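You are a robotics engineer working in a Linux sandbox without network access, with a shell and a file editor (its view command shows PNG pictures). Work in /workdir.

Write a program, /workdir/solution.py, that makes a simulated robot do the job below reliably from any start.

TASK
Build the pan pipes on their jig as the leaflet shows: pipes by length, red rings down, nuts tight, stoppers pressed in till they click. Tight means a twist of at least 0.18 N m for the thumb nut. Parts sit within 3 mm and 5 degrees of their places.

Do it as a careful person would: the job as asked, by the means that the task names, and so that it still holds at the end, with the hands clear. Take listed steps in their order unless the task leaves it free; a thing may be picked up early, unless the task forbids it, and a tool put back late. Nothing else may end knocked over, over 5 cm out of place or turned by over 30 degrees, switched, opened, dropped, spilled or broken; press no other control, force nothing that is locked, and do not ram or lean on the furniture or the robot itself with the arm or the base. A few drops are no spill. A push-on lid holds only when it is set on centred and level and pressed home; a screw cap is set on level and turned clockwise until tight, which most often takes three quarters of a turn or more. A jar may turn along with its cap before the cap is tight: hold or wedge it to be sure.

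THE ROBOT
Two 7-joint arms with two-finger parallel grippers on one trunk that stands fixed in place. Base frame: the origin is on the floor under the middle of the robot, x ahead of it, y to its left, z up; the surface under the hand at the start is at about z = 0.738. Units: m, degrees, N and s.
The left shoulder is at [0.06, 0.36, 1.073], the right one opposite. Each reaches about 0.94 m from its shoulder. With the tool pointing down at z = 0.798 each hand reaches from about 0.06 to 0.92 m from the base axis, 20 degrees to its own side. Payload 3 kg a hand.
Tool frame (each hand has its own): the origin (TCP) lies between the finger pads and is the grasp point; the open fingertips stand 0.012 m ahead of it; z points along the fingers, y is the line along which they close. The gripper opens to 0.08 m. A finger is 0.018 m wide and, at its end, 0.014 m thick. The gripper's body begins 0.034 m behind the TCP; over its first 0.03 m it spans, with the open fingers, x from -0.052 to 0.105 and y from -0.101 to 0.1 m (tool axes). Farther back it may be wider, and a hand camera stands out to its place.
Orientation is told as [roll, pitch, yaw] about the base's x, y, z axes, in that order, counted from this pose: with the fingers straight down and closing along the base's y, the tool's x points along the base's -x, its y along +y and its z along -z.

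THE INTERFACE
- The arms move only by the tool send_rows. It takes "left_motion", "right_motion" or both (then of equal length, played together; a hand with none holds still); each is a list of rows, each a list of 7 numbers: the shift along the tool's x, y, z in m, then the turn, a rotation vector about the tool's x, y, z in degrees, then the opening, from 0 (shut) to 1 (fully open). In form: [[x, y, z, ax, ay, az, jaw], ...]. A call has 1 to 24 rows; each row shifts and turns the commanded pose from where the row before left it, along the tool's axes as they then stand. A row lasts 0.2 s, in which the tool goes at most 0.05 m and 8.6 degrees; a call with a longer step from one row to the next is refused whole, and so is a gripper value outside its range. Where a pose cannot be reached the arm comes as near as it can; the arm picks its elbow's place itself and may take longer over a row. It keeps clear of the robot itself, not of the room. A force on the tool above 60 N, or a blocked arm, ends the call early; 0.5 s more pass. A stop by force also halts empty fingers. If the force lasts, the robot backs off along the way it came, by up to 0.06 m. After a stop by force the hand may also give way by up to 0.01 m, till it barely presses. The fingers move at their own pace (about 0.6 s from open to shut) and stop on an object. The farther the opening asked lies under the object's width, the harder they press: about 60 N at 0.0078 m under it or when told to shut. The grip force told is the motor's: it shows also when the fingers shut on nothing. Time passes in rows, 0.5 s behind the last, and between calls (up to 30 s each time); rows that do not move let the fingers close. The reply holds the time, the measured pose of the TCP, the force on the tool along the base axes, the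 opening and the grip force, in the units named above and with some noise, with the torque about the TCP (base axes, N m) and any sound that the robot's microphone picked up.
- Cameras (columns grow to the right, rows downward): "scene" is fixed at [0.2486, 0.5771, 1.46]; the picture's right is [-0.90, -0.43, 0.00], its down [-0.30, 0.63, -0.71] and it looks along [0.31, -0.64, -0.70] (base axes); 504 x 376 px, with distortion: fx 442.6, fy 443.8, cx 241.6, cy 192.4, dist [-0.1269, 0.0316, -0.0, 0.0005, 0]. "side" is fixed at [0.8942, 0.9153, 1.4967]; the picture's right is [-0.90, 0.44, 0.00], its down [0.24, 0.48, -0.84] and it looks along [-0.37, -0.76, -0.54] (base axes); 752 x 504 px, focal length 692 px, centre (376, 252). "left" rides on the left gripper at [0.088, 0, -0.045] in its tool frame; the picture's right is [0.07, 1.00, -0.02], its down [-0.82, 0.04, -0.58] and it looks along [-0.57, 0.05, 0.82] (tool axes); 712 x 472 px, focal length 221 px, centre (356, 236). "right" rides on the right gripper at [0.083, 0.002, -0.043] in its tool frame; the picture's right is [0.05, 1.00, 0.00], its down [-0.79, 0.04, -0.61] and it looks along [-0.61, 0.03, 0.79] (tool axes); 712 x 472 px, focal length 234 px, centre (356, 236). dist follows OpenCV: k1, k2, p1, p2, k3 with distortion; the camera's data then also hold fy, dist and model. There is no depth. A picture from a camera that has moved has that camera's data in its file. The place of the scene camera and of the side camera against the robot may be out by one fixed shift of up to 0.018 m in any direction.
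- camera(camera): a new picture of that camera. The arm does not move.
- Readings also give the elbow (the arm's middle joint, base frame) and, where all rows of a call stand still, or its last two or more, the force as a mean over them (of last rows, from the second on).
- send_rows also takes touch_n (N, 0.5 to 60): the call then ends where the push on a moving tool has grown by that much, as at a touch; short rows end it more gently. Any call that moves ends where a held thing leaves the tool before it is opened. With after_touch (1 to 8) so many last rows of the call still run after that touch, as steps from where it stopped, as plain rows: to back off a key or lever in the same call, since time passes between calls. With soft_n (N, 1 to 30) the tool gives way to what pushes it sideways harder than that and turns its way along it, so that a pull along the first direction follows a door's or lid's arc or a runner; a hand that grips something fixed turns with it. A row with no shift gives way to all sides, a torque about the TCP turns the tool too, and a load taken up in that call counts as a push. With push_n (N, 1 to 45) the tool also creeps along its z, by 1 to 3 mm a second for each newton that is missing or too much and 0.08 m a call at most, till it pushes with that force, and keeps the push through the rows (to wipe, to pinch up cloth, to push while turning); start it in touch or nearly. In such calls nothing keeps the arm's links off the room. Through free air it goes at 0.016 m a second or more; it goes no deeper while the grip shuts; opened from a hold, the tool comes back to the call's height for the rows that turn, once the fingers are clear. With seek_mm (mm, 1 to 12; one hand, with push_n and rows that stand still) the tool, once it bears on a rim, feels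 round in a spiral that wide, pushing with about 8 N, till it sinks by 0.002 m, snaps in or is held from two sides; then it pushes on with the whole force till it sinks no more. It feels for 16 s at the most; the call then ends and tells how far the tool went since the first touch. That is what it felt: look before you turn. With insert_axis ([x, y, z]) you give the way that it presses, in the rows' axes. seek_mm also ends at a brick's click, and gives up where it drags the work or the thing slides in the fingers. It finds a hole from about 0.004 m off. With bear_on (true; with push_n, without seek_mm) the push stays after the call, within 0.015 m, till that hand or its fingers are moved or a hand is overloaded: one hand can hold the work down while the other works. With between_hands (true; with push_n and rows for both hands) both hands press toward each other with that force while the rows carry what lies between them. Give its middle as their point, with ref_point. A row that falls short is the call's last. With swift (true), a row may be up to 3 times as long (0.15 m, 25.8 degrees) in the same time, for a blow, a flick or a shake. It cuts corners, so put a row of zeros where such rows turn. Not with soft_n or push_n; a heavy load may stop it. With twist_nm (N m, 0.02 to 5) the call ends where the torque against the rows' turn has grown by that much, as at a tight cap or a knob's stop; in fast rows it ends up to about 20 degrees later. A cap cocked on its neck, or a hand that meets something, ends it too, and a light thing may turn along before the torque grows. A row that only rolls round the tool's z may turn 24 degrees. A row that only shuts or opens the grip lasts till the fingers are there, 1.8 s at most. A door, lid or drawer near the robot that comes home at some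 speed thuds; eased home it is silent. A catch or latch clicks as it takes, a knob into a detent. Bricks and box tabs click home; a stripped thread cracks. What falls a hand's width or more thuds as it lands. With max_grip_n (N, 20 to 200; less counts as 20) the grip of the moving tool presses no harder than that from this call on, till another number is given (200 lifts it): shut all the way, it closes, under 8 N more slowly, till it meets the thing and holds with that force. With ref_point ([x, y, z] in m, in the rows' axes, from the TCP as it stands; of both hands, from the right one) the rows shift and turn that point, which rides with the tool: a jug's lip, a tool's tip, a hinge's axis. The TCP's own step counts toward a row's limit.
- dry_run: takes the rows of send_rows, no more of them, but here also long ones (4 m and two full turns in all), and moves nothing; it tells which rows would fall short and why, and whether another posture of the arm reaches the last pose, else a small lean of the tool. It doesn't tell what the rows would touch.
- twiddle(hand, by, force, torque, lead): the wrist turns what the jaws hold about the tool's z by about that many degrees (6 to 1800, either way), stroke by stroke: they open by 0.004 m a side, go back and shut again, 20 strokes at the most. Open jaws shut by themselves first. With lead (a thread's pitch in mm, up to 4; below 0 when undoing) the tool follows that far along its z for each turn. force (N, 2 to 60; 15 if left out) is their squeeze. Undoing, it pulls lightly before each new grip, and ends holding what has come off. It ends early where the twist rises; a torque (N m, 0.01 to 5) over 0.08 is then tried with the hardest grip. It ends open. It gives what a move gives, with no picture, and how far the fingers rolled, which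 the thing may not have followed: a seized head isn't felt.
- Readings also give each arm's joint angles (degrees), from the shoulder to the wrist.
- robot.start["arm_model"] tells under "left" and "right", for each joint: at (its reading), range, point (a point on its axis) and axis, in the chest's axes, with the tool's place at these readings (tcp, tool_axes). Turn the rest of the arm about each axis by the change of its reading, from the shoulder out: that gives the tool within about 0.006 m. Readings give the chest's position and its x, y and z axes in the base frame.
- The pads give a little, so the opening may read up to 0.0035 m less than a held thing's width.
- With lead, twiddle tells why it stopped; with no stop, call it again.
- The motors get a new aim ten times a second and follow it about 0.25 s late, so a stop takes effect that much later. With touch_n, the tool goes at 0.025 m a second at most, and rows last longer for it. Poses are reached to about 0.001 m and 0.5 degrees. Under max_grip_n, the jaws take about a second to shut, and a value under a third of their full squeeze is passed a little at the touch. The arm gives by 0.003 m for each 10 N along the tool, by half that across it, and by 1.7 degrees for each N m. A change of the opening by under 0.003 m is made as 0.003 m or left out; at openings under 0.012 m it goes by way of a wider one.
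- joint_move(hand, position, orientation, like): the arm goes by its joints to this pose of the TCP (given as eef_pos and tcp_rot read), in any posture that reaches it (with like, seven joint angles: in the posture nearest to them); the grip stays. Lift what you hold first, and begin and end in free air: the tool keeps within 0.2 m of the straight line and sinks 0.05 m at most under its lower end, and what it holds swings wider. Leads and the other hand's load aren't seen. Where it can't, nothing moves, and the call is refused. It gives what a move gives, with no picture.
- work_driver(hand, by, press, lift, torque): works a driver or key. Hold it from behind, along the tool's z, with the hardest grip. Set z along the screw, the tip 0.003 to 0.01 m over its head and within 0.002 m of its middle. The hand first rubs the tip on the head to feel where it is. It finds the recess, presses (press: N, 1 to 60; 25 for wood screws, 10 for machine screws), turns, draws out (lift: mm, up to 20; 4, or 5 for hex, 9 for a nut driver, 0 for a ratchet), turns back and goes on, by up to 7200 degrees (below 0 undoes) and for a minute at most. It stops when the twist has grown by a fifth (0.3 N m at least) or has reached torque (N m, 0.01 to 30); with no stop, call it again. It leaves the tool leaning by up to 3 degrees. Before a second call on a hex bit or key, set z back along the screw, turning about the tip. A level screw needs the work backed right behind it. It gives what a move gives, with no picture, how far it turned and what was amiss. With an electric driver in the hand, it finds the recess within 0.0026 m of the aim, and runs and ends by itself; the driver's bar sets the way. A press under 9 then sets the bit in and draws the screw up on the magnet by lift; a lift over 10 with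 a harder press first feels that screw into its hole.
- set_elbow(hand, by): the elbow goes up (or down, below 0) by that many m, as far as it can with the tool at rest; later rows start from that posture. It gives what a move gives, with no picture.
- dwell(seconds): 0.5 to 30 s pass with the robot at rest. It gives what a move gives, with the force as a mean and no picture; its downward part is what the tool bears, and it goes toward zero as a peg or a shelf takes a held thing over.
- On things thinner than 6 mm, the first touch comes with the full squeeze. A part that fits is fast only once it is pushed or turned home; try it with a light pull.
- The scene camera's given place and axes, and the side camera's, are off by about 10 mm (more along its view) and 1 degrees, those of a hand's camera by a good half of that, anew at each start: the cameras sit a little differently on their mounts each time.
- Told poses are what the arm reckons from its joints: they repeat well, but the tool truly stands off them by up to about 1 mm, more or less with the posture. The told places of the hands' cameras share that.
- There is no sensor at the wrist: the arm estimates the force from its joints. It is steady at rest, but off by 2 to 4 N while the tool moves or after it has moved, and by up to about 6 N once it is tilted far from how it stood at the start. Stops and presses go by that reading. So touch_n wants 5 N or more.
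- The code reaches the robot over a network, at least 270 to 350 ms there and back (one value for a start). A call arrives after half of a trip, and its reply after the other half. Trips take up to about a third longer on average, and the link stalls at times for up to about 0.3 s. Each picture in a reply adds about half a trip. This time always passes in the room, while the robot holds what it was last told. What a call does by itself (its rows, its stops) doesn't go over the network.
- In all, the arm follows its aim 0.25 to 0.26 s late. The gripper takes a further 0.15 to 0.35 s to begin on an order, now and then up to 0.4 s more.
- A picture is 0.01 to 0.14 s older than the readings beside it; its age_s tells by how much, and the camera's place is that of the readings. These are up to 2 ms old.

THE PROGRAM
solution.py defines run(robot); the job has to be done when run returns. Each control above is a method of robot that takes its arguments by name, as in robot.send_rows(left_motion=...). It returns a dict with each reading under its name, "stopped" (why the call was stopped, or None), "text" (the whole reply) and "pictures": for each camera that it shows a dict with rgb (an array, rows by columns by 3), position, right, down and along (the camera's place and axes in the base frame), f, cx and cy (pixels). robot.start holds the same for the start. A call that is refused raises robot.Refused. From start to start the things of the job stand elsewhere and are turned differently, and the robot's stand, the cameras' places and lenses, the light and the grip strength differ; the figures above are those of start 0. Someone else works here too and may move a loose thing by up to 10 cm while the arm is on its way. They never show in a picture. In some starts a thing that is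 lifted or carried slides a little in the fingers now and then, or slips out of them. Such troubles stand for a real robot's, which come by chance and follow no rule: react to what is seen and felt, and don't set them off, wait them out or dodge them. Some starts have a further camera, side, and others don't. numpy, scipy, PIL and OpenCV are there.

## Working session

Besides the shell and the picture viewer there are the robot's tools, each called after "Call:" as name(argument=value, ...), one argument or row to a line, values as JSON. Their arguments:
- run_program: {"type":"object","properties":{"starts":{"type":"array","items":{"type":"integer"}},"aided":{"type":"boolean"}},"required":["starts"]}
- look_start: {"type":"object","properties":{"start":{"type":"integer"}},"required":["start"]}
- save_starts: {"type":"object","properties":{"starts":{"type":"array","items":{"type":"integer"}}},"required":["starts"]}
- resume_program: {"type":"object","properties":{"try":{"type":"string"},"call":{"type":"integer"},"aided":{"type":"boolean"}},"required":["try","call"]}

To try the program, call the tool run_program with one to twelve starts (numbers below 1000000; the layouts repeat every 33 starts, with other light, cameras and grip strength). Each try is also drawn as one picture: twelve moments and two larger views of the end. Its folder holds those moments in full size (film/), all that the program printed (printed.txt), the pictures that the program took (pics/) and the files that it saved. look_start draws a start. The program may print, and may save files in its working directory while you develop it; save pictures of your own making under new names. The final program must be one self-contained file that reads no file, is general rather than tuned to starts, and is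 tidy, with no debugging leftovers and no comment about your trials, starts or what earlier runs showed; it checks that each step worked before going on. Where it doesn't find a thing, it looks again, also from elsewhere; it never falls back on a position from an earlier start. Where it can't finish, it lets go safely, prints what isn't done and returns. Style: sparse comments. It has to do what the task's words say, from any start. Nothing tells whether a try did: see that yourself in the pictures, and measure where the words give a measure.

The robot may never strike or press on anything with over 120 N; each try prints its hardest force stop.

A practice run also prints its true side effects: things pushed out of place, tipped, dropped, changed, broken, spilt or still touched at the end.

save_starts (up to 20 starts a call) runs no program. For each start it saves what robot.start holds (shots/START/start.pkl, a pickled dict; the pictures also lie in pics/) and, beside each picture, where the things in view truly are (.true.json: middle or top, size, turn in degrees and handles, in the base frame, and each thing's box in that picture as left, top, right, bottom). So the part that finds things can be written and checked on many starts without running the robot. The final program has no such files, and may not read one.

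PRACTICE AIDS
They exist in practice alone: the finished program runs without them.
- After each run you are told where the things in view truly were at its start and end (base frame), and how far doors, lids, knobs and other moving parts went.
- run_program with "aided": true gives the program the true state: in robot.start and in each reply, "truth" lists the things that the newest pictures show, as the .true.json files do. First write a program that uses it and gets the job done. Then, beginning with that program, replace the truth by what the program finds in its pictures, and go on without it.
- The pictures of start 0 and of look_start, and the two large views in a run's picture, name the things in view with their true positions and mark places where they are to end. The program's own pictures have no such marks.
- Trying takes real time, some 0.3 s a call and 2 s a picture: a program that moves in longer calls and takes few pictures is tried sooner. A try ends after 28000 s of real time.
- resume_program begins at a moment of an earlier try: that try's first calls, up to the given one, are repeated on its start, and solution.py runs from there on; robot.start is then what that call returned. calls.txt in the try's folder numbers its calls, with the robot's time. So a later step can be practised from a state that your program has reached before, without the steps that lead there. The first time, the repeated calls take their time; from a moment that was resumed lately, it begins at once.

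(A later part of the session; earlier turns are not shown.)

```bash
cd /workdir; cat src/c_bench.py
```

```text
def stance(thing):
    """1 if it stands, 0 if it lies, -1 if it stands on its head."""
    return round(thing.T[2, 2] * .8)


def leans(thing):
    return thing.radius > 30 and abs(thing.T[2, 2]) < .985


def tilt_of(thing):
    return np.degrees(np.arccos(np.clip(thing.T[2, 2], -1, 1)))


def askew(thing):
    """Whether a small thing is propped up by something, in none of its stances."""
    return thing.kind in STANCES and all(abs(tilt_of(thing) - tilt) > 7 for _, tilt in STANCES[thing.kind][1:])


def doubt_of(thing, shift):
    if askew(thing):
        return shift, shift, 0, *[3 + 2 * shift] * 3
    if family(thing.kind) == 'band':
        return shift, shift, 2, 4 * shift, 1, shift / 3
    if not stance(thing):
        return shift, shift, 0, 0, 0, shift * 110 / thing.height
    return shift, shift, 0, 0, 0, 0


class Bench:
    """What is known of the work. The tray's x runs to the robot's left and its y toward the robot."""
    SURE = {'band': .36, 'nut': .52, 'pipe': .38, 'stopper': .33, 'jig': .3}
    CLEAR = 1.35

    def __init__(self, rings):
        self.rings, self.scale, self.mat = rings, rings.scale, rings.T[2, 3]
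        self.fixed = [rings, self.make('pegs', rings.T)]
        self.jig = self.make('jig', rings.T @ pose([0, -102.4 * self.scale, 0]))
        self.built, self.loose, self.held = [self.jig], [], []

    def make(self, kind, T):
        return Thing(kind, T, self.scale)

    @property
    def things(self):
        return self.fixed + self.built + self.loose

    @property
    def missing(self):
        kinds = [thing.kind for thing in self.things + self.held]
        return [kind for kind, count in KIT.items() if kinds.count(kind) < count]

    def ground(self, point):
        x, y, _ = self.rings.local(point)
        return self.mat - 10 * (abs(x) > 400 or not -200 < y < 115)

    def covers(self, point):
        x, y, _ = self.rings.local(point)
        return abs(x) < 500 and -245 < y < 175

    def bears(self, foot):
        under, over = np.min([thing.distance(foot + np.outer((0, 4), UP)) for thing in [self.rings, *self.built[:3]]], 0)
        return over > 1 and under < 1.5 or abs(foot[2] - self.ground(foot)) < 1 and self.jig.distance(foot[None])[0] > 7

    def spots(self, view, uv, height):
        """Where a point may be that is seen at uv and lies that high over the table, the mat or a part of the work."""
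        points = [view.on_level(uv, self.mat + (level + height) * self.scale) for level in LEVELS]
        return [point for point in points if self.bears(point - UP * height * self.scale)]

    def laid(self, kind, point, at, yaw=0., pitch=0.):
        return self.make(kind, pose(point, yaw + heading(self.rings.T[:3, 0]), pitch) @ pose(-UP * at * self.scale))

    def discs(self, view, height, *rims):
        return view.discs(self.rings.T @ pose(UP * height * self.scale), (510, 270), *rims)

    def best_views(self, thing, views):
        traces = sorted((Trace([thing], view, self.things) for view in views), key=lambda trace: -trace.weight.sum())
        return [trace.view for trace in traces if trace.share > .4][:3]

    def evidence(self, thing, views, level=0):
        return sum(Trace([thing], view, self.things).evidence(level) for view in views)

    def variants(self, thing):
        """What looks like the thing in part: a pipe of another length, a band that lies some holes farther on."""
        shifts = HOLES_X[:7] - HOLES_X[3] if family(thing.kind) == 'band' else [0]
        return [self.make(kind, thing.T @ pose([shift * self.scale, 0, 0]))
                for kind in KIT if family(kind) == family(thing.kind) for shift in shifts]

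    def identify(self, pipe, views):
        """The standing pipe with the length at which the views agree on a dark mouth."""
        shifts = np.array(list(itertools.product(range(-5, 6), range(-5, 6), [0])))[:, None]
        rims = np.array([shifts + around(spaced(12) * np.pi) * radius for radius in (5.5, 7.3)])

        def darkness(variant):
            shades = [sample(view.features, view.project(variant.world(rims + UP * variant.height)))[..., 0] for view in views]
            return (ramp(np.diff(shades, axis=1), 0, .4).mean(-1) ** 4).sum(0).max()

        return max(self.variants(pipe), key=lambda variant: darkness(variant) + .1 * (variant.kind == pipe.kind))

    def guess_bands(self, view, views):
        for T in find_rows(*self.discs(view, 17, (8.95 * self.scale, 0, -1)), HOLES_X * self.scale, 3):
            band = self.make('plain band', T @ pose(-UP * BAND_THICK))
            if self.is_free(band) and (best := self.best_views(band, views)):
                fit([band], best, doubt_of(band, 3), self.things)
                band = max(self.variants(band), key=lambda variant: self.evidence(variant, best))
                yield -self.evidence(band, best), [band]

    def guess_nuts(self, view, views):
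        for level in (0, POCKET_FLOOR, BAND_TOP)[:len(views)]:
            for point in find_discs(*self.discs(view, level + NUT_HEIGHT, (12 * self.scale, 1, 1), (2.7, 0, -1)), .35, 14):
                spots = self.spots(view, view.project(point), NUT_HEIGHT)
                yield norm(view.eye - point), [self.laid('nut', spot, NUT_HEIGHT) for spot in spots if abs(spot - point)[2] < 18]

    def guess_stoppers(self, view, _):
        for uv in find_blobs(view, view.levels[0][1][..., GREEN], self.mat, 7, .25, 60):
            yield norm(view.eye - view.on_level(uv, self.mat)), self.readings('stopper', view, uv)

    def readings(self, kind, view, uv):
        bulk, *stances = STANCES[kind]
        return [self.laid(kind, spot, bulk, yaw, tilt) for height, tilt in stances
                for spot in self.spots(view, uv, height) for yaw in range(0, 360, 30 if tilt % 180 else 360)]

    def flipped(self, thing):
        return self.make(thing.kind, thing.T @ pose(UP * 2 * STANCES[thing.kind][0] * self.scale, pitch=180))

    def guess_pipes(self, view, views):
        """Mouths under which this view and another one show cane."""
        for kind, level in itertools.product(set(PIPES) & set(self.missing), (0, POCKET_FLOOR, BAND_TOP)[:len(self.built)]):
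            for point in find_discs(*self.discs(view, level + PIPES[kind], (6.1 * self.scale, 0, -1)), .65, 30):
                for spot in self.spots(view, view.project(point), PIPES[kind]):
                    pipe = self.laid(kind, spot, PIPES[kind])
                    axis = pipe.world(np.linspace(12, PIPES[kind] - 4, 8)[:, None] * UP)
                    if (abs(spot - point)[2] < 18 and view.shows_wood(axis) and sum(other.shows_wood(axis) for other in views) > 1
                            and self.is_free(pipe) and self.evidence(pipe, [view]) > 3
                            and len(best := self.best_views(pipe, views)) > 1 and self.evidence(pipe, best) > 8):
                        fit([pipe], best, doubt_of(pipe, 3), self.things)
                        pipe = self.identify(pipe, views)
                        yield -self.evidence(pipe, best), [pipe]

    def is_free(self, thing):
        """Whether the thing has room; it may have knocked small loose things away, and a pipe may stand in the bands."""
        core, margins = thing.solids[:, :3], {('pipe', 'pipe'): 6.5}
        if thing.kind in PIPES and leans(thing):
            core = np.linspace(8, thing.height - 8, 12)[:, None] * UP
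        else:
            margins['pipe', 'band'] = -np.inf
        others = [other for other in self.loose if other.radius > 30 or thing.radius < 30]
        for other in self.built + others + [self.rings] * (thing.kind == 'nut'):
            if (norm(other.middle - thing.middle) < other.radius + thing.radius
                    and min(*other.distance(thing.world(core)), *thing.distance(other.middle[None]))
                    < margins.get((family(thing.kind), family(other.kind)), 2)):
                return False
        return self.covers(thing.middle) and thing.cloud()[:, 2].min() > self.ground(thing.middle) - 10

    def best_reading(self, rivals, views):
        rivals = sorted(rivals, key=lambda thing: self.evidence(thing, views, 1))
        rivals = {*rivals[-4:], *{(stance(thing), askew(thing)): thing for thing in rivals}.values()}
        scores = {thing: fit([thing], views, doubt_of(thing, 2), self.things) for thing in rivals}
        best = max(rivals, key=lambda thing: self.evidence(thing, views) * (1 - .15 * askew(thing)))
        if family(best.kind) != 'band' and 1 < tilt_of(best) < 179:  # the grips count on a level y axis
            best.T = pose(best.T[:3, 3], heading(best.T[:3, 2]), tilt_of(best))
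        return scores[best] / self.SURE[family(best.kind)], best

    def add(self, thing):
        if thing.kind in self.missing and self.is_free(thing):
            self.loose.append(thing)

    def adopt(self, guesses, views, least):
        """Takes the best reading of each guess: the clear ones in their rank's order first, then the faint ones."""
        found = []
        for _, rivals in sorted(guesses, key=lambda guess: guess[0]):
            rivals = list(filter(self.is_free, rivals)) if {t.kind for t in rivals} & set(self.missing) else []
            if rivals and (best := self.best_views(rivals[0], views)):
                found.append(self.best_reading(rivals, best))
                if found[-1][0] > self.CLEAR:
                    self.add(found[-1][1])
        for clearness, thing in sorted(found, key=lambda pair: -pair[0]):
            if clearness > least:
                self.add(thing)

    def search(self, views, hasty=False):
        """Looks for what is missing in the views; if hasty, only for what the last one shows clearly."""
        for name, guess in (('pipe', self.guess_pipes), ('band', self.guess_bands), ('stopper', self.guess_stoppers),
                            ('nut', self.guess_nuts)):
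            if name in map(family, self.missing):
                self.adopt((place for view in views[-hasty:] for place in guess(view, views)), views, self.CLEAR if hasty else 1)

    def fallen_bands(self, kind, views):
        """Breeds poses in which all views show a band's colours, and fits those to the edges that match them best."""
        marks = [(x, y, 6, 0) for x in (*spaced(9) * 145, 141, -141) for y in (11, -11)]
        marks = np.array(marks + [(x, 0, z, 1) for x in (POST_X, -POST_X) for z in range(18, 45, 5) if kind == 'post band'])
        random, tints = np.random.default_rng(len(views)), [view.tints(self.things) for view in views]
        for middle in (-200, 0, 200):
            genes = random.normal((middle, -30, 20, 0, 0, 0), (90, 90, 20, 14, 3, 60), (30000, 6))
            for spread in np.geomspace(5, 1, 9):
                turns = Rotation.from_euler('ZYX', genes[:, 3:], degrees=True).as_matrix()
                points = self.rings.world(genes[:, None, :3] + (marks[:, :3] - 6 * UP) @ turns.transpose(0, 2, 1))
                scores = sum(sample(blur(tint, spread * .7), view.project(points)) for view, tint in zip(views, tints))
                scores = scores[:, range(len(marks)), marks[:, 3].astype(int)].sum(1) * (points[..., 2].min(1) > self.mat - 10)
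                best = genes[np.argsort(-scores)[:200]]
                genes = random.normal(np.repeat(best, 20, 0), spread * np.array([3, 1, 1.5, .5, .5, 4]))
            bands = [self.make(kind, pose(self.rings.world(gene[:3]), gene[3] + heading(self.rings.T[:3, 0]), gene[4], gene[5] + roll)
                               @ pose(-6 * UP))
                     for gene in best[:8] for roll in ((0, 12, -12) if kind == 'post band' else range(0, 360, 15))]
            for band in sorted(bands, key=lambda band: -self.evidence(band, views, 1))[:4]:
                fit([band], views, (3, 2, 3, 8, 2, 1), self.things, pose(band.world(6 * UP), heading(band.T[:3, 0])), 3)
                yield band

    def coloured_spots(self, views, images, radius, threshold):
        """Points in free space that have the images' colour in two views or more, each with a view that shows it."""
        found, blurred = [], [blur(image, radius / 2) for image in images]
        for view, image in zip(views, images):
            for uv in find_blobs(view, image, self.mat, radius, threshold, 25):
                points = np.array([view.on_level(uv, self.mat + z) for z in range(-4, 96, 2)])
                colour = np.abs([sample(smooth, other.project(points)) for other, smooth in zip(views, blurred)])
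                i = np.sqrt(colour).sum(0).argmax()
                if (self.covers(points[i]) and (colour[:, i] > threshold / 2).sum() > 1
                        and all(norm(point - points[i]) > 2 * radius for point, _ in found)
                        and all(thing.distance(points[[i]])[0] > 4 for thing in self.things)
                        and (radius < 5 or view.shows(points[[i]], self.things)[0])):
                    found.append((points[i], view))
        return found

    def tumbled(self, kind, point, views):
        """The poses that fit best for a small thing whose bulk is about at the point."""
        things = [self.laid(kind, point, STANCES[kind][0], *way) for way in directions(range(15, 180, 15), 20)]
        best = self.best_views(things[0], views)
        for thing in sorted(things, key=lambda thing: -self.evidence(thing, best, 1))[:8 * (len(best) > 1)]:
            fit([thing], best, (2, 2, 3, 12, 12, 12), self.things, rounds=3)
            yield from (thing, self.flipped(thing))

    def fallen_pipes(self, kind, views):
        axis = np.linspace(15, PIPES[kind] - 5, 8)[:, None] * UP
        for point, view in self.coloured_spots(views, [view.redness for view in views], 3, .03):
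            pipes = [self.laid(kind, point, 5.3, *way) for way in directions(range(6, 127, 6), 3)]
            pipes = [pipe for pipe in pipes if view.shows_wood(pipe.world(axis)) and self.is_free(pipe)]
            pipes = sorted(pipes, key=lambda pipe: -self.evidence(pipe, [view], 1))[:30]
            best = self.best_views(pipes[0], views) if pipes else []
            for pipe in sorted(pipes, key=lambda pipe: -self.evidence(pipe, best, 1))[:4 * (len(best) > 1)]:
                fit([pipe], best, (4, 3, 3, 2, 4, 0), self.things, pipe.T @ pose(UP * pipe.height / 2), 3)
                ring, *cane = sample(blur(view.redness, 1.5), view.project([point, *pipe.world(axis)]))
                if ring > 3 * np.median(cane):
                    yield pipe

    def search_fallen(self, views):
        """Looks for missing things in any pose."""
        for kind in set(STANCES) & set(self.missing):
            images = [view.tints(self.things)[..., 1] if kind == 'nut' else view.levels[0][1][..., GREEN] for view in views]
            spots = self.coloured_spots(views, images, 7, .55 if kind == 'nut' else .25)
            self.adopt(((0, [*self.readings(kind, view, view.project(point)), *self.tumbled(kind, point, views)])
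                        for point, view in spots[:6]), views, 1)
        for kind in self.missing:
            if guess := {'band': self.fallen_bands, 'pipe': self.fallen_pipes}.get(family(kind)):
                things = [t for thing in guess(kind, views) for t in self.variants(thing) if t.kind in self.missing and self.is_free(t)]
                self.adopt([(0, sorted(things, key=lambda thing: -self.evidence(thing, views))[:1])], views, 1.1)

    def check(self, view, kinds):
        """Follows the loose things that the view shows well. Forgets and returns those that are gone."""
        gone = []
        for thing in [thing for thing in self.loose if thing.kind in kinds]:
            sight = view.eye - thing.middle
            if not 100 < norm(sight) < 380 or unit(sight)[2] < .7 or Trace([thing], view, self.things).share < .55:
                continue
            self.loose.remove(thing)
            seen = max((t for t in self.variants(thing) if t.kind == thing.kind), key=lambda t: self.evidence(t, [view], 1))
            clearness, seen = self.best_reading([seen, self.make(thing.kind, thing.T)][:1 + apart(seen.T, thing.T, 1, 1)], [view])
            if thing.kind in STANCES and norm(sight) < 220:
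                rivals = self.readings(thing.kind, view, view.project(seen.world(UP * STANCES[thing.kind][0])))
                clearness, seen = self.best_reading([seen] + [self.flipped(seen)] * askew(seen) + rivals, [view])
            thing.T = seen.T
            (self.loose if clearness > .85 else gone).append(thing)
        return gone

    def move_work(self, motion):
        for thing in self.built:
            thing.T = motion @ thing.T

    def follow_work(self, views):
        """Fits the upper band on the jig, or else the jig, and moves the rest of the work with it."""
        mark = self.built[:3][-1]
        seen = self.make(mark.kind, mark.T)
        score = fit([seen], views, (1.5, 1.5, .7 * (mark is not self.jig), 0, 0, .5), set(self.things) - {mark}, rounds=3)
        if score > self.SURE[family(mark.kind)]:
            self.move_work(seen.T @ inv(mark.T))
            return True
        return False

    def follow_top(self, thing, x, views):
        """Measures the top of a post or of a pipe in the jig; the holes of the upper band leave both some play."""
        radius, mouths = (PIPE_RADIUS, thing.holes) if thing.kind in PIPES else (2.8, [])
        top = Thing(thing.kind, thing.T, self.scale, (np.array([rod(x, 0, radius, (thing.height - 25, thing.height))]), mouths))
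        spread = 1.2, 1.2, .7 * (thing.kind in PIPES), 0, 0, 0
        if fit([top], views, spread, set(self.things) - {thing}, rounds=3) > self.SURE['jig']:
            thing.T = top.T

    def follow_tip(self, pipe, view, pivot):
        """Tilts a held pipe about the pivot so that its red ring lies where the view shows it, if it does."""
        facing = np.radians(heading(pipe.local(view.eye)))
        ring = around(facing + 1.3 * spaced(15)) * PIPE_RADIUS + 5.3 * UP
        ring = ring[view.shows(pipe.world(ring), self.things)]
        if len(ring) < 10:
            return False
        shifts = np.array(list(itertools.product(np.arange(-12, 12, .2), np.arange(-6, 6, .2), [0])))
        scores = sample(view.redness, view.project(pipe.world(ring + shifts[:, None]))).mean(1)
        if scores.max() > .04:
            old, new = unit(pipe.world([5.3 * UP, 5.3 * UP + shifts[scores.argmax()]]) - pivot)
            pipe.T = twist([*pivot, *np.degrees(np.cross(old, new))]) @ pose(-pivot) @ pipe.T
        return True

    def is_seated(self, thing, view):
        """False only if the view shows the thing's place, but not the thing."""
        seen, others = self.make(thing.kind, thing.T), set(self.things) - {thing}
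        score = fit([seen], [view], (1.2, 1.2, 1.5, 0, 0, 0), others)
        return (score > .75 * self.SURE[family(thing.kind)] and norm(seen.middle - thing.middle) < 6
                or Trace([thing], view, others).share < .25)

    def find_work(self, view):
        """Searches the view for a jig that has been moved."""
        trace, shifts = Trace([self.jig], view, self.things, self.jig.T), range(-120, 121, 8)
        steps = np.array([(x, y, 0, 0, 0, yaw, 0) for x in shifts for y in shifts for yaw in range(-24, 25, 3)])
        trials = [self.make('jig', self.jig.T @ twist(step)) for step in steps[np.argsort(-trace.match(steps, 2))[:12]]]
        score, best = max(((fit([jig], [view], (5, 5, 0, 0, 0, 2)), jig) for jig in trials), key=lambda pair: pair[0])
        if score > self.SURE['jig']:
            self.move_work(best.T @ inv(self.jig.T))
        return score > self.SURE['jig']
```

```bash
cd /workdir; cat src/d_arm.py
```

```text
DOWNWARD = np.diag([-1., 1., -1., 1.])


class Trouble(Exception):
    """A step did not go as planned."""


class Slip(Trouble):
    """The load has left the fingers."""


class NoWay(Trouble):
    """There is no free way to a pose; nothing has moved."""


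def tool(at, yaw=0., pitch=0., roll=0.):
    """Tool pose; at yaw 0 the camera is on the robot's side, and a positive pitch raises it."""
    return pose(at, yaw, pitch, roll) @ DOWNWARD


def angles(T):
    return Rotation.from_matrix((T @ DOWNWARD)[:3, :3]).as_euler('ZYX', degrees=True)


def shifted(T, shift):
    return pose(shift) @ T


def lifted(T, height):
    """The tool pose that much higher; fingers that close aslant go along their pads."""
    way = UP - T[:3, 1] * T[2, 1] * (abs(T[2, 1]) > .1)
    return shifted(T, way * height / way[2])


def at_level(T, z):
    return shifted(T, UP * (z - T[2, 3]))


def between(a, b, step=45., turn=8.2, long_way=False):
    """Evenly spaced tool poses from a (left out) to b."""
    start, change = angles(a), wrap(angles(b) - angles(a))
    change[0] -= long_way * np.copysign(360, change[0])
    shift = b[:3, 3] - a[:3, 3]
    n = int(max(norm(shift) / step, np.hypot(np.abs(change[::2]).sum(), change[1]) / turn)) + 1
    return [tool(a[:3, 3] + shift * i / n, *(start + change * i / n)) for i in range(1, n + 1)]


def through(*poses):
    return [T for a, b in zip(poses, poses[1:]) for T in between(a, b)]


def parking(rings, arm):
    return tool([335, max(450 * arm.sign, rings.T[1, 3] - 510), rings.T[2, 3] + 360])


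def rows_for(poses, opening):
    steps = inv(poses[:-1]) @ poses[1:]
    turns = Rotation.from_matrix(steps[:, :3, :3]).as_rotvec(degrees=True)
    return np.c_[steps[:, :3, 3] / 1000, turns, [min(opening / 80, 1)] * len(steps)].round(7).tolist()


class Arm:
    def __init__(self, robot, side):
        self.robot, self.side, self.sign = robot, side, 1 if side == 'left' else -1
        self.shoulder = np.array([60., 360. * self.sign, 1073.])
        self.camera, self.reply = Camera(), robot.start
        self.aim, self.opening = self.T, self.gap
        self.load, self.grasp, self.snapped = None, None, False

    def read(self, name):
        return np.array(self.reply[f'{self.side}_{name}'], float)

    @property
    def T(self):
        return tool(self.read('eef_pos') * 1000, *self.read('tcp_rot')[::-1])

    @property
    def gap(self):
        return float(self.read('finger_gap')) * 1000

    def posture(self, poses):
        """For each tool pose, with the elbow up: how far it is inside the arm's limits, the wrist and its hinge."""
        poses = np.reshape(poses, (-1, 4, 4))
        x, z = poses[:, :3, 0], poses[:, :3, 2]
        flange = poses[:, :3, 3] - 207 * z - self.shoulder
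        forearm = unit(unit(flange * [1, 1, 0]) - UP)
        for _ in range(7):
            offset = unit(forearm - z * (forearm * z).sum(1, keepdims=True))
            wrist = flange - 88 * offset
            span, out = norm(wrist, axis=1), unit(wrist * [1, 1, 0])
            bend = np.arccos(np.clip((span ** 2 + 392.8 ** 2 - 326.6 ** 2) / (2 * 392.8 * span), -1, 1))
            rise = np.maximum(np.arcsin(wrist[:, 2] / span) - bend - np.radians(12.1), -1.5)[:, None]
            forearm = out * np.cos(rise) + UP * np.sin(rise)
        hinge = unit(np.cross(forearm, z))
        fifth = np.degrees(np.arccos(np.clip((hinge * np.cross(UP, out)).sum(1), -1, 1)))
        sixth = np.degrees(np.arccos(np.clip((forearm * z).sum(1), -1, 1)))
        seventh = heading([-(offset * x).sum(1), (np.cross(offset, x) * z).sum(1)])
        slack = np.min([(709 - span) / 2, (span - 165) / 5, 105 - fifth, 145 - sixth,
                        154 - np.abs(wrap(seventh + 45 * self.sign))], 0)
        return slack, wrist + self.shoulder, hinge

    def within_reach(self, T):
        """The pose, drawn toward the shoulder as far as the arm's length needs."""
        while norm(self.posture(T)[1] - self.shoulder) > 695:
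            T = shifted(T, unit((self.shoulder - T[:3, 3]) * [1, 1, 0]) * 4)
        return T

    def raised(self, T, level):
        """The pose, raised toward that level as far as the arm reaches."""
        poses = [at_level(T, z) for z in np.arange(level, T[2, 3], -10)] + [T]
        return next((high for high, slack in zip(poses, self.posture(poses)[0]) if slack > -1), T)

    def manages(self, poses):
        marks = [self.aim, *poses[::-(len(poses) // 24 + 1)][::-1]]
        return 'fall short' not in self.robot.dry_run(**{f'{self.side}_motion': rows_for(marks, self.opening)})['text']

    @property
    def twisted(self):
        return abs(self.read('joint angles')[2]) > 45

    def fold(self, goal):
        """Goes by the joints to a pose beside the shoulder, ending with the elbow up."""
        self.reply = self.robot.joint_move(hand=self.side, position=(goal[:3, 3] / 1000).tolist(),
                                           orientation=angles(goal)[::-1].tolist(), like=[-18, -50, 0, 156, 0, 75, -18])
        self.aim = goal
        if self.reply['stopped']:
            raise Trouble(f'the {self.side} arm was stopped: {self.reply["stopped"]}')

    def retreat(self, poses):
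        """Follows the poses; an elbow that has swung out is raised on the way."""
        stride = 8 if self.twisted else len(poses)
        for i in range(0, len(poses), stride):
            self.follow(poses[i:i + stride])
            if self.twisted:
                self.reply = self.robot.set_elbow(hand=self.side, by=.2)

    def send(self, poses, opening=None, rest=0, **options):
        """Runs through the poses, a row each, and tells whether the call was stopped."""
        self.opening = self.opening if opening is None else opening
        poses = [self.aim, *poses]
        poses += poses[-1:] * rest
        rows = rows_for(poses, self.opening)
        self.aim = poses[-1]
        for i in range(0, len(rows), 24):
            self.reply = self.robot.send_rows(**{f'{self.side}_motion': rows[i:i + 24]}, **options)
            self.snapped |= any(sound in str(self.reply.get('heard')) for sound in ('snap', 'click'))
            if self.reply['stopped'] or i + 24 < len(rows) and apart(poses[i + 24], self.T, 15, 8):
                self.aim = self.T
                break
        if self.load:
            self.load.T = self.T @ self.grasp
            if self.gap < 5 or 'left the tool' in str(self.reply['stopped']):
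                raise Slip(f'the {self.load.kind} slipped out of the fingers')
        return bool(self.reply['stopped'])

    def follow(self, poses, opening=None, rest=1, tolerance=25.):
        if self.send(poses, opening, rest):
            raise Trouble(f'the {self.side} arm was stopped: {self.reply["stopped"]}')
        if apart(self.aim, self.T, 3, 2):
            self.aim = self.T
        if apart(poses[-1], self.T, tolerance, tolerance / 2):
            raise Trouble(f'the {self.side} arm fell short')

    def move(self, goal, step=45., opening=None, rest=1):
        self.follow(between(self.aim, goal, step), opening, rest)

    def settle(self, goal):
        """Comes down on a near goal and aims off by what the joints' friction leaves."""
        above = shifted(goal, 3 * UP)
        self.follow(between(self.aim, above, 10) + between(above, goal, 1.6), tolerance=5)
        self.send([shifted(self.aim @ inv(self.T) @ goal, -1.2 * UP)])

    def rise(self, height):
        self.move(lifted(self.aim, height), 8, rest=0)

    def descend(self, goal, beyond=0., forces=(6, 8)):
        """Goes down to the goal's level, or that far beyond, unless it touches something; tells how far above it ends."""
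        for force in forces:
            depth, marks = self.height_over(goal) + beyond, [0.]
            while marks[-1] < depth:
                marks.append(min(marks[-1] + (4 if 5 < marks[-1] < depth - 10 else 1.4), depth))
            touched = self.send([lifted(self.aim, -mark) for mark in marks[1:]], touch_n=force)
            if not touched or self.height_over(goal) < 2:
                break
        return self.height_over(goal)

    def height_over(self, goal):
        return self.T[2, 3] - goal[2, 3]

    def rub(self, radius):
        """Presses lightly and circles, so that a load that rests on the rim of its seat drops in."""
        low, shares = shifted(self.aim, -3 * UP), np.linspace(0, 1, 45)
        spiral = around(shares * 7 * np.pi) * radius * np.minimum(.3 + shares, 1)[:, None]
        self.send([shifted(low, shift) @ pose(yaw=.5 * np.sin(share * 4 * np.pi)) for shift, share in zip(spiral, shares)]
                  + [low], rest=1)
        self.aim = self.T

    def push(self, floor):
        """Presses ever harder until something snaps or the tool sinks under the floor, and tells the level that it reached."""
        start = self.T
        for force in (15, 25, 35, 45):
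            self.send([shifted(self.aim, (start - self.T)[:3, 3] * [1, 1, 0])], rest=5, push_n=force)
            if self.snapped or self.T[2, 3] < floor:
                break
        else:
            self.send([shifted(self.aim, -3.5 * UP)], rest=3)
        level = self.T[2, 3]
        self.send(between(self.aim, shifted(self.aim, 50 * UP), 8), rest=1)
        self.aim = self.T
        return level

    def roll(self, angle, step, **options):
        """Turns the tool clockwise about its own z and tells whether it was stopped."""
        count = int(abs(angle) / step) + 1
        return self.send([self.aim @ pose(yaw=angle * (i + 1) / count) for i in range(count)], **options)

    def wrench(self, angle):
        """Turns what stands between the open fingers with a hard grip, and tells the torque that ends as they open again."""
        opening = self.opening
        self.jaws(0, max_grip_n=55)
        self.roll(angle, 3.1, rest=1)
        held = self.read('ft_torque')[2]
        self.jaws(opening)
        return held - self.read('ft_torque')[2]

    def jaws(self, opening, rest=0, **options):
        self.send([], opening, rest + 1, **options)

    def look(self):
        picture = self.robot.camera(camera=self.side)['pictures'][self.side]
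        return View(picture, self.camera, hand_thing(self.T, self.gap))
```

```bash
cd /workdir; cat src/b_vision.py; cat dev/lib.py | head -80; cat dev/t88.py
```

```text
def sample(image, uv):
    uv = np.asarray(uv, 'f4')
    values = cv2.remap(image, uv.reshape(-1, uv.shape[-2], 2), None, cv2.INTER_CUBIC)
    return values.reshape(uv.shape[:-1] + image.shape[2:])


def blur(image, sigma):
    return cv2.GaussianBlur(image, (0, 0), sigma)


def slopes(image):
    return cv2.Scharr(image, cv2.CV_32F, 1, 0) / 32, cv2.Scharr(image, cv2.CV_32F, 0, 1) / 32


def ramp(values, low, high):
    return np.clip((values - low) / (high - low), 0, 1)


class Camera:
    """What is learnt about a hand camera: how it truly sits, and its colour cast."""

    def __init__(self):
        self.mount, self.gain = np.eye(4), np.ones(3)


class View:
    def __init__(self, picture, camera, hand):
        self.rgb, self.f, self.camera, self.carried = np.asarray(picture['rgb']), picture['f'], camera, [hand]
        self.centre = np.array([picture['cx'], picture['cy']]) - .5
        self.told = pose(np.multiply(picture['position'], 1000))
        u, _, vt = np.linalg.svd(np.transpose([picture[axis] for axis in ('right', 'down', 'along')]))
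        self.told[:3, :3] = u @ vt

    @property
    def T(self):
        return self.told @ self.camera.mount

    @property
    def eye(self):
        return self.T[:3, 3]

    def project(self, points):
        seen = apply(inv(self.T), points)
        return self.centre + self.f * seen[..., :2] / np.maximum(seen[..., 2:], 1)

    def ray(self, uv):
        xy = (uv - self.centre) / self.f
        return unit(np.concatenate([xy, np.ones_like(xy[..., :1])], -1) @ self.T[:3, :3].T)

    def on_level(self, uv, z):
        ray = self.ray(uv)
        return self.eye + ray * (z - self.eye[2]) / np.minimum(ray[..., 2:], -1e-3)

    def in_line(self, thing, others):
        eye = self.eye
        across = np.eye(3) - np.outer(*[unit(thing.middle - eye)] * 2)
        return [other for other in others if norm(across @ (other.middle - eye)) < thing.radius + other.radius]

    def shows(self, points, scene=()):
        uv = self.project(points)
        seen = ((uv > 4) & (uv < np.array(self.rgb.shape[1::-1]) - 5)).all(1)
        for thing in (*self.carried, *scene):
            seen[seen] = ~thing.hides(self.eye, points[seen], .8 if thing in self.carried else -.15)
        return seen

    def shows_wood(self, points):
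        wood = sample(self.levels[0][1], self.project(points))[:, WOOD]
        return wood.sum() > 3 and (wood - .7) @ self.shows(points) > .5

    @cached_property
    def features(self):
        r, g, b = cv2.split(np.log(blur(self.rgb.astype('f4'), .5) * self.camera.gain.astype('f4') + 20))
        return cv2.merge([(r + g + b) / 3, r - b, 1.5 * (g - r)])

    @cached_property
    def redness(self):
        return np.maximum(-self.features[..., 2] - .2, 0) ** 2

    def tints(self, known):
        """How much each pixel looks like a band's wood and like brass; by half where a known thing may be the cause."""
        shade = np.ones(self.rgb.shape[:2], 'f4')
        for thing in known:
            for solid in thing.solids:
                corners = thing.world(solid[:3] + solid[3:6] * list(itertools.product((1, -1), repeat=3)))
                cv2.fillConvexPoly(shade, cv2.convexHull(self.project(corners).round().astype('i4')), .5)
        bright, warm, green = cv2.split(self.features)
        wood = ramp(bright, 5.05, 4.85) * ramp(green, -.08, -.16) * ramp(warm, .7, .45)
        return cv2.merge([wood * shade, ramp(warm, .6, 1) * shade])

    @cached_property
    def levels(self):
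        """Pyramid of edge direction (as a doubled angle) and of each pixel's colour; brass may glare white."""
        gx, gy = slopes(self.features)
        xx, yy, xy = (gx * gx).sum(2), (gy * gy).sum(2), (gx * gy).sum(2)
        strength = cv2.dilate(xx + yy, np.ones((3, 3))) + 3 * np.median(xx + yy) + 1e-4
        bright, warm, green = cv2.split(blur(self.features, .6))
        wood = ramp(warm, .04, .14) * ramp(.15 * warm - green, -.03, .05)
        glare = ramp(bright, 5.15, 5.3) * ramp(cv2.dilate(warm, np.ones((71, 71))), .6, .9)
        colours = [wood, ramp(np.minimum(green, green + 1.5 * warm), .06, .16), ramp(-green, .3, .5), np.maximum(wood, glare)]
        levels = [(cv2.merge([(xx - yy) / strength, 2 * xy / strength]), cv2.merge(colours))]
        for _ in range(4):
            levels.append(tuple(cv2.pyrDown(image) for image in levels[-1]))
        return levels

    def discs(self, frame, half, *rims):
        """Map, 1.5 mm a cell in the frame's plane, of how well each rim (radius, feature, sign) fits there."""
        to_plane = np.array([[1.5, 0, -half[0]], [0, 1.5, -half[1]], [0, 0, 0], [0, 0, 1]])
        lens = np.array([[self.f, 0, self.centre[0], 0], [0, self.f, self.centre[1], 0], [0, 0, 1, 0]])
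        flat = cv2.warpPerspective(self.features, lens @ inv(self.T) @ frame @ to_plane,
                                   (int(half[0] / .75), int(half[1] / .75)),
                                   flags=cv2.INTER_CUBIC | cv2.WARP_INVERSE_MAP)
        score = 0
        for radius, feature, sign in rims:
            gx, gy = slopes(flat[..., feature])
            size = sign * (np.hypot(gx, gy) + .015)
            y, x = np.mgrid[-12:13, -12:13] * 1.5 + 1e-6
            ring = np.exp(-(np.hypot(x, y) - radius) ** 2 / 1.2)
            ring /= -ring.sum() * np.hypot(x, y) * len(rims)
            score = score + cv2.filter2D(gx / size, -1, ring * x) + cv2.filter2D(gy / size, -1, ring * y)
        return score, (frame @ to_plane)[:3]


class Trace:
    """The outline of a group of things in one view, and how it shifts there under small motions of the group."""

    def __init__(self, group, view, scene, frame=np.eye(4)):
        self.view, parts, self.total = view, [], 1e-9
        for thing in group:
            points, along, outward, colour = thing.outline(view.eye)
            uv = view.project(points)
            step = view.project(points + along / 10) - uv
            weight = np.minimum(norm(step, axis=1) * 5, 1)
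            normal = unit(step[:, ::-1] * [1, -1])
            normal *= np.sign(((view.project(points + outward / 10) - uv) * normal).sum(1))[:, None]
            seen = view.shows(points, view.in_line(thing, {*group, *scene} - {thing}))
            parts.append([a[seen] for a in (points, uv, normal, weight, colour)])
            self.total += weight.sum()
        points, self.uv, self.normal, self.weight, self.colour = map(np.concatenate, zip(*parts))
        arm, axes = points - frame[:3, 3], frame[:3, :3].T
        motions = [*axes, *(np.cross(axis, arm) * np.pi / 180 for axis in axes), arm / 100]
        self.shifts = np.array([view.project(points + m / 10) - self.uv for m in motions], 'f4') * 10
        self.share = self.weight.sum() / self.total

    def match(self, steps=np.zeros((1, 7)), level=0):
        """For each step, the summed weight of outline points that lie on an edge with the right colour inside."""
        if not len(self.uv):
            return np.zeros(len(steps))
        edges, colours = self.view.levels[level]
        uv = (self.uv.astype('f4') + np.tensordot(steps.astype('f4'), self.shifts, 1)) / 2 ** level
        (nx, ny), normal = self.normal.T, self.normal.astype('f4')
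        edge = sample(edges, uv)
        edge = edge[..., 0] * (nx * nx - ny * ny) + edge[..., 1] * 2 * nx * ny
        inner = sample(colours, (uv if level else uv.mean(0, keepdims=True)) - normal * (1 if level else 1.5))
        inner = np.dstack([inner, 1 - inner[..., GREEN]])[:, np.arange(len(nx)), self.colour]
        return (np.maximum(edge, 0) * (.15 + .85 * inner)) @ self.weight

    def score(self, level=0):
        return self.match(level=level)[0] / (self.weight.sum() + 2)

    def evidence(self, level=0):
        return self.match(level=level)[0] - .25 * self.weight.sum()


def fit(group, views, spread, scene=(), frame=None, rounds=2):
    """Moves the group onto the edges in the views; spread gives the doubt in x, y, z, their turns and size (%)."""
    random, spread = np.random.default_rng(0), np.array([*spread, 0][:7], float)
    frame = pose(group[0].middle, heading(group[0].T[:3, 0])) if frame is None else frame
    free, done = spread > 0, np.zeros(7)
    for turn in range(rounds):
        traces = [Trace(group, view, scene, frame) for view in views]
        shifts = np.concatenate([trace.shifts for trace in traces], 1).reshape(7, -1)[free]
        if not shifts.size:
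            return 0.
        pixels = shifts @ shifts.T * 2 / shifts.shape[1]
        mean, cov = np.zeros(free.sum()), np.diag(spread[free] ** 2)
        if turn:
            cov = inv(inv(cov) + pixels / 1.5 ** 2)
        for _ in range(16):
            width = np.sqrt(np.trace(cov @ pixels))
            if width < .12:
                break
            steps = np.zeros((60 * free.sum(), 7))
            steps[:, free] = random.multivariate_normal(mean, cov, len(steps))
            level = int(np.clip(np.log2(width / .9), 0, 4))
            scores = sum(trace.match(steps, level) for trace in traces)
            scores *= np.exp(-.004 * (((steps + done)[:, free] / spread[free]) ** 2).sum(1))
            best = steps[np.argsort(-scores)[:len(steps) // 8]][:, free]
            cov = .25 * cov + .75 * (np.atleast_2d(np.cov(best.T)) + .2 * np.outer(*[best.mean(0) - mean] * 2))
            mean = best.mean(0)
        step = np.zeros(7)
        step[free] = mean
        motion, done = frame @ twist(step) @ inv(frame), done + step
        frame = motion @ frame
        for thing in group:
            thing.T, thing.scale = motion @ thing.T, thing.scale * (1 + step[6] / 100)
    return sum(trace.match(step[None])[0] for trace in traces) / (sum(t.weight.sum() for t in traces) + 2)


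def peaks(image, threshold, count):
    rows, columns = np.nonzero((image == cv2.dilate(image, np.ones((7, 7)))) & (image > threshold))
    return np.c_[columns, rows][np.argsort(-image[rows, columns])[:count]].astype(float)


def find_discs(score, to_world, threshold, count):
    return [to_world @ [*peak, 1] for peak in peaks(score, threshold, count)]


def find_rows(score, to_world, places, count):
    """Poses of the best straight rows of discs at the given places, x pointing to the robot's left."""
    wide, found = cv2.dilate(score, np.ones((3, 3))) + score / 4, []
    ways = around(np.radians(np.arange(0, 360, .75)))[:, None, :2]
    for first, stretch in itertools.product(peaks(score, .4, 40), (.94, .96, .98, 1, 1.02, 1.04, 1.06)):
        cells = first + ways * ((places[0] - places) * stretch / 1.5)[:, None]
        totals = sample(wide, cells).mean(1)
        ends = np.c_[cells[totals.argmax(), [0, -1]], [1, 1]] @ to_world.T
        found.append((totals.max(), ends.mean(0), heading(ends[0] - ends[1]) % 180))
    rows = []
    for total, middle, yaw in sorted(found, key=lambda row: -row[0]):
        if total > .45 and len(rows) < count and all(norm(apply(inv(T), middle) / [10, 1, 1]) > 15 for T in rows):
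            rows.append(pose(middle, yaw))
    return rows


def find_blobs(view, image, z, radius, threshold, count):
    pixels = radius * view.f / (view.eye[2] - z)
    return peaks(blur(image, .55 * pixels), threshold, count)


def calibrate(sightings, rings):
    """Finds the camera's mount and the row of rings that explain where the views saw the rings' centres."""
    camera, centres = sightings[0][0].camera, np.array(rings.holes)[:, :3]

    def misses(q):
        camera.mount, rings.T, rings.scale = twist(q), pose(q[6:9], q[9]), q[10] / 100
        return np.concatenate([(view.project(rings.world(centres)) - uv)[seen].ravel() for view, uv, seen in sightings])

    start = np.r_[np.zeros(6), rings.T[:3, 3], heading(rings.T[:3, 0]), 100]
    doubt = np.array([8, 8, 8, .7, .7, .7, 30, 30, 10, 5, 3]) * 5
    best = least_squares(lambda q: np.r_[misses(q), (q - start) / doubt], start, loss='soft_l1', f_scale=.4).x
    return np.sqrt(np.mean(misses(best) ** 2))


def centre_rings(rings, views):
    """Slides the row by whole rings to where most of them are seen."""
    rows = [Thing('rings', rings.T @ pose([x * rings.scale, 0, 0]), rings.scale) for x in RINGS_X[:5] - RINGS_X[2]]
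    rings.T = max(rows, key=lambda row: sum(Trace([row], view, ()).evidence() for view in views)).T


def sight_rings(view, rings, doubt):
    seen = Thing('rings', rings.T, rings.scale)
    fit([seen], [view], (doubt, doubt, doubt / 2, 0, 0, 1))
    score = fit([seen], [view], (1, 1, 2, 0, .7, .4))
    centres = seen.world(np.array(seen.holes)[:, :3])
    return (view, view.project(centres), view.shows(centres)) if score > .4 else None
import glob,pickle,time,sys,os
sys.path.insert(0,'/workdir/dev')
exec('\n\n'.join(open(f).read() for f in sorted(glob.glob('/workdir/src/[a-y]_*.py'))))
from montage import montage
np.set_printoptions(precision=2,suppress=True,linewidth=170)
_FLIP=np.diag([-1.,1,-1,1])
def mkcam(cal=None):
    c=Camera()
    if cal is not None: c.mount=twist(np.r_[cal[:3]*1000,np.degrees(cal[3:6])])
    return c
def loadv(pat,cams):
    V=[]
    for f in sorted(glob.glob('/workdir/runs/'+pat)):
        P=pickle.load(open(f,'rb')); h='left' if '_left_' in f else 'right'; r=P['readings']
        T=pose(np.array(r[h+'_eef_pos'])*1000,*r[h+'_tcp_rot'][::-1])@_FLIP
        v=View(P,cams[h],hand_thing(T,r[h+'_finger_gap']*1000)); v.side=h; v.name=os.path.basename(f)[:-4]; v.truth=P.get('truth'); V.append(v)
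    return V
def bgr(a): return np.ascontiguousarray(np.clip(a,0,255).astype(np.uint8)[...,::-1])
def draw(v,things,scene=(),k=3,m=25,crop=True,size=None):
    g=v.camera.gain if v.camera.gain is not None else 1.2
    uv=np.vstack([Trace([t],v,list(scene)+list(things)).uv for t in things]+[np.zeros((0,2))])
    if size and len(uv): k=float(np.clip(size/(np.ptp(uv,axis=0).max()+14),.3,8)); m=int(7*k)
    im=cv2.resize(bgr(v.rgb*g*1.1),None,fx=k,fy=k,interpolation=cv2.INTER_CUBIC); uv=(uv+.5)*k-.5
    for u in uv: cv2.circle(im,tuple(int(round(x)) for x in u),1 if k>1.5 else 0,(255,255,0),-1)
    if crop and len(uv):
        lo=np.maximum(uv.min(0).astype(int)-m,0); hi=uv.max(0).astype(int)+m; im=im[lo[1]:hi[1],lo[0]:hi[0]]
    elif crop: im=cv2.resize(im,(150,100))
    return cv2.rotate(im,cv2.ROTATE_180)
CAL5=pickle.load(open('/workdir/dev/cal5.pkl','rb')); FR=pickle.load(open('/workdir/dev/frames.pkl','rb'))
STARTS=[1,3,4,7,8,14,17,18,33,36,43,67]
def load5(st):
    cams={h:mkcam(CAL5[st,h]) for h in('left','right')}
    V=loadv(f'005_start{st}/p*.pkl',cams); c,u,s=FR[st]
    rings=Thing('rings',pose(np.array(c)*1000-[0,0,10.2*s],heading(u)),s)
    for h in cams:
        g=rings.world([(x,y,0) for x in range(-200,201,10) for y in range(-50,51,10)])
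        cams[h].gain=128/np.median(np.vstack([sample(v.rgb,v.project(g[v.shows(g)])) for v in V if v.side==h and 'cal' in v.name]),0)
    return V,rings
def load0(pat):
    cams={h:mkcam(np.load(f'/workdir/dev/cal0_{h}.npy')) for h in('left','right')}
    C=loadv('004_start0/p0[01][02]*cal.pkl',cams)
    rings=Thing('rings',pose([603.2,-24.1,747.7],82.78)@pose([0,100,0]),.975)
    for h in cams:
        g=rings.world([(x,y,0) for x in range(-200,201,10) for y in range(-50,51,10)])
        cams[h].gain=128/np.median(np.vstack([sample(v.rgb,v.project(g[v.shows(g)])) for v in C if v.side==h]),0)
    return loadv(pat,cams),rings
def drawm(v,things,scene=(),size=300):
    T=Trace(list(things),v,scene); uv=T.uv
    w=T.weight; T.weight=np.eye(len(uv)); sc=T.match()[0]
    k=float(np.clip(size/(np.ptp(uv,axis=0).max()+10),.3,10)); m=int(5*k)
    lo=np.maximum(uv.min(0).astype(int)-5,0); hi=uv.max(0).astype(int)+6
    im=cv2.resize(bgr(v.rgb*v.camera.gain*1.2)[lo[1]:hi[1],lo[0]:hi[0]],None,fx=k,fy=k,interpolation=cv2.INTER_CUBIC)
    for u,s in zip((uv-lo+.5)*k-.5,sc): cv2.circle(im,tuple(int(round(x)) for x in u),1,(255,255,0) if s>.5 else (0,255,255) if s>.25 else (255,0,255),-1)
    return cv2.rotate(im,cv2.ROTATE_180)
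def mkbench(S):
    b=Bench(Thing('rings',*S['rings'])); b.built,b.loose,b.held=([b.make(*x) for x in S[k]] for k in('built','loose','held')); b.jig=b.built[0]; return b
def lv(run,n,S=None):
    P=pickle.load(open(f'/workdir/runs/{run}/v{n:03d}.pkl','rb')); P['pic']['rgb']=cv2.imdecode(P['pic']['rgb'],1)
    S=S or P['state'] or pickle.load(open(sorted(glob.glob(f'/workdir/runs/{run}/s*.pkl'))[1],'rb'))[1]
    c=Camera(); c.mount,c.gain=S['cams'][P['side']]; v=View(P['pic'],c,hand_thing(P['T'],P['gap'])); v.side=P['side']; v.truth=P['truth']; v.tool=P['T']; v.gap=P['gap']
    return v,mkbench(S)
def full(v,things=(),scene=(),k=1): return draw(v,list(things),scene,k=k,crop=False)
import re
def looks(run,who,step=''):
    out=[];cur=''
    for l in open(f'/workdir/runs/{run}/log.txt'):
        if ' STEP ' in l: cur=l
        m=re.search(r'look v(\d+) \w+ '+who,l)
        if m and step in cur: out.append(int(m[1]))
    return out
def truths(v): return v.truth['things'] if isinstance(v.truth,dict) else v.truth
def crop(v,p,things=(),scene=(),r=45,k=3):
    c=v.project(np.array(p)[None])[0].astype(int)
    im=cv2.copyMakeBorder(cv2.rotate(full(v,things,scene,k=k),cv2.ROTATE_180),*[r*k]*4,cv2.BORDER_CONSTANT)
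    return cv2.rotate(im[c[1]*k:(c[1]+2*r)*k,c[0]*k:(c[0]+2*r)*k],cv2.ROTATE_180)
from fl import *
def setup(run,n,side):
    v,b=lv(run,n); arms=[Arm(R0,s) for s in('right','left')]; arm=arms[side=='left']; arm.aim=v.tool; P=Planner(b,arms)
    if b.held: arm.load=b.held[0]; arm.grasp=inv(v.tool)@arm.load.T
    return v,b,arm,P
def show(room,R,op):
    for T,g,s in zip(R,room.gaps(R,op,room.points),room.arm.posture(R)[0]): print('  ',T[:3,3].round(),angles(T).round(),'gap %.1f slack %.1f'%(g,s))
if __name__=='__main__':
    v,b,arm,P=setup('032_start56',56,'left'); room=P.room(arm); above=tool([752,40.7,936.9+65.2],83.5); show(room,[arm.aim]+between(arm.aim,at_level(above,arm.aim[2,3]),12)+between(at_level(above,arm.aim[2,3]),above,20),16.8)
    v,b,arm,P=setup('032_start56',81,'left'); t=arm.load; arm.load=None; b.held=[]; t.T=b.rings.T@pose([-220,45,0]); b.loose.append(t); print(t.world(UP*t.height))
    arm.aim=tool([646.5,-257.5,934.8],-51.4,-17); room=P.room(arm); show(room,[arm.aim]+room.way_to(shifted(parking(b.rings,arm),[135,-280,0]),23.2)[:8],23.2)
```

```bash
cd /workdir; sed -n 1,224p src/a_geom.py | cut -c1-170 | sed -n 1,140p
```

```text
"""Builds the pan pipes on their jig, guided by the two hand cameras. Lengths in mm, angles in degrees."""
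import itertools
from collections import namedtuple
from contextlib import suppress
from functools import cached_property, lru_cache, partial

import cv2
import numpy as np
from scipy.optimize import least_squares
from scipy.spatial.transform import Rotation

norm, inv = np.linalg.norm, np.linalg.inv
UP = np.array([0., 0., 1.])
WOOD, GREEN, RED, BRASS, DULL = range(5)

# Nominal sizes; the kit's scale is measured.
BAND_THICK, POST_X, POST_TOP, COLLAR_TOP = 11.7, 130.5, 55.5, 33.4
JIG_TOP, POCKET_FLOOR, POCKET_TOP = 20.7, 31.8, 38.9
BAND_TOP = POCKET_FLOOR + COLLAR_TOP + BAND_THICK
LEVELS = 0, -10, 10.2, JIG_TOP, POCKET_TOP, POCKET_FLOOR + BAND_THICK, BAND_TOP
NUT_HEIGHT, PIPE_RADIUS, SHANK, STOPPER_HEIGHT = 12.4, 8.3, 9.9, 22.3
HOLES_X = 23.05 * (3.5 - np.arange(8))
RINGS_X = 48. * (3.5 - np.arange(8))
PIPES = {f'pipe {i + 1}': 202.1 * k for i, k in enumerate((1, 8 / 9, 4 / 5, 2 / 3, 3 / 5, 1 / 2, 4 / 9, 2 / 5))}
KIT = {'post band': 1, 'plain band': 1, 'nut': 2, **dict.fromkeys(PIPES, 1), 'stopper': 8}
# For a small thing: where its bulk is along its axis, and the bulk's height and the axis' tilt in each stance.
STANCES = {'stopper': (15.5, (8, 93), (15.7, 0), (6.6, 180)), 'nut': (8, (12, 90), (8, 0), (4.4, 180))}
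# A finger in steps from its tip: half its width, its inner and outer face, and the span along the tool.
FINGER = (9, 0, 14.7, (6, 12.3)), (9, 0, 17, (0, 6)), (9, 0, 20, (-8, 0)), (10, 4, 24, (-19, -8)), (11, 9, 27, (-34, -19))


def family(kind):
    return 'pipe' if kind in PIPES else kind.split()[-1]


def box(x, y, z, colour=WOOD):
    return [*((a + b) / 2 for a, b in (x, y, z)), *(abs(a - b) / 2 for a, b in (x, y, z)), False, colour, 0]


def rod(x, y, radius, z, colour=WOOD, flare=0.):
    return [x, y, sum(z) / 2, radius, radius, (z[1] - z[0]) / 2, True, colour, flare]


def make_shapes():
    """Solids (centre, half sizes, round, colour, flare at the foot) and hole mouths (x, y, z, radius) of each kind of thing."""
    band = [box((-144.8, 144.8), (-14.3, 14.3), (0, BAND_THICK), DULL)]
    holes = [(x, 0, BAND_THICK, 8.95) for x in HOLES_X]
    jig, posts = [box((-158.7, 158.7), (-38, 38), (6, JIG_TOP))], []
    pegs = [rod(x, y, 5.7, (0, 26)) for x, y in ((240, -79), (240, -156), (317, -65), (317, -137),
                                                 (-240, -79), (-240, -156), (-317, -69), (-317, -146))]
    for s in (1, -1):
        jig += [box((113.2 * s, 157 * s), (-26.7, 26.7), (JIG_TOP, POCKET_FLOOR)),
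                box((145.3 * s, 157 * s), (-26.7, 26.7), (POCKET_FLOOR, POCKET_TOP))]
        jig += [box((113.2 * s, 145.3 * s), (15 * t, 26.7 * t), (POCKET_FLOOR, POCKET_TOP)) for t in (1, -1)]
        posts += [rod(POST_X * s, 0, 5.75, (BAND_THICK, COLLAR_TOP)), rod(POST_X * s, 0, 2.8, (COLLAR_TOP, POST_TOP))]
        pegs += [box((x * s - 5, x * s + 5), (61, 89.5), (0, 7.6)) for x in (60.5, 275.5)]
    shapes = {
        'rings': ([rod(x, 0, 12.5, (0, 10.2)) for x in RINGS_X], [(x, 0, 10.2, 6.2) for x in RINGS_X]),
        'pegs': (pegs, []),
        'jig': (jig, []),
        'post band': (band + posts, holes),
        'plain band': (band, holes + [(x, 0, BAND_THICK, 3.15) for x in (POST_X, -POST_X)]),
        'nut': ([rod(0, 0, 12, (3.7, NUT_HEIGHT), BRASS), rod(0, 0, 6.4, (0, 3.7), BRASS)],
                [(0, 0, z, 2.7) for z in (NUT_HEIGHT, 0)]),
        'stopper': ([rod(0, 0, 5.85, (.6, SHANK)), rod(0, 0, 7.6, (SHANK, 21.4), GREEN, .6)], []),
    }
    for name, length in PIPES.items():
        shapes[name] = ([rod(0, 0, PIPE_RADIUS, (2, 8.7), RED), rod(0, 0, PIPE_RADIUS, (8.7, length))],
                        [(0, 0, length, 6.45)])
    return {kind: (np.array(solids, float), holes) for kind, (solids, holes) in shapes.items()}


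SHAPES = make_shapes()


def twist(step):
    T = np.eye(4)
    T[:3, :3], T[:3, 3] = cv2.Rodrigues(np.radians(step[3:6]))[0], step[:3]
    return T


def pose(at=(0, 0, 0), yaw=0., pitch=0., roll=0.):
    return twist([*at, 0, 0, yaw]) @ twist([0, 0, 0, 0, pitch, 0]) @ twist([0, 0, 0, roll, 0, 0])


def apply(T, points):
    return np.asarray(points, float) @ T[:3, :3].T + T[:3, 3]


def apart(a, b, shift, turn):
    step = inv(a) @ b
    return norm(step[:3, 3]) > shift or np.trace(step) < 2 + 2 * np.cos(np.radians(turn))


def unit(v):
    return v / (norm(v, axis=-1, keepdims=True) + 1e-12)


def heading(v):
    return np.degrees(np.arctan2(v[1], v[0]))


def wrap(angle):
    return (angle + 180) % 360 - 180


def around(radians):
    return np.stack([np.cos(radians), np.sin(radians), np.zeros_like(radians)], -1)


def spaced(n):
    return (np.arange(n) + .5) / n * 2 - 1


def directions(tilts, step):
    return [(yaw, tilt) for tilt in tilts for yaw in np.arange(0, 360, step / np.sin(np.radians(tilt)))]


@lru_cache
def surface_points(kind):
    points = []
    for *values, round_, _, _ in SHAPES[kind][0]:
        centre, half = np.reshape(values, (2, 3))
        x, y, z = (np.linspace(-h, h, int(h / 3) + 2) for h in half)
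        if round_:
            rim = np.vstack([around(spaced(max(14, int(2.5 * half[0]))) * np.pi) * half[0], np.zeros(3)])
            points += [centre + rim + h * UP for h in z]
        else:
            points.append(centre + list(itertools.product(x, y, z[[0, -1] if 'band' in kind else [-1]])))
    return np.vstack(points)


class Thing:
    """A rigid body of boxes and upright cylinders. Its z points up once it is built in, from its lowest face."""

    def __init__(self, kind, T, scale=1., shape=None):
        self.kind, self.T, self.scale = kind, T, scale
        self.solids, self.holes = shape or SHAPES[kind]
        self.height = (self.solids[:, 2] + self.solids[:, 5]).max()
        self.radius = norm(np.abs(self.solids[:, :3] - UP * self.height / 2) + self.solids[:, 3:6], axis=1).max() * scale
```

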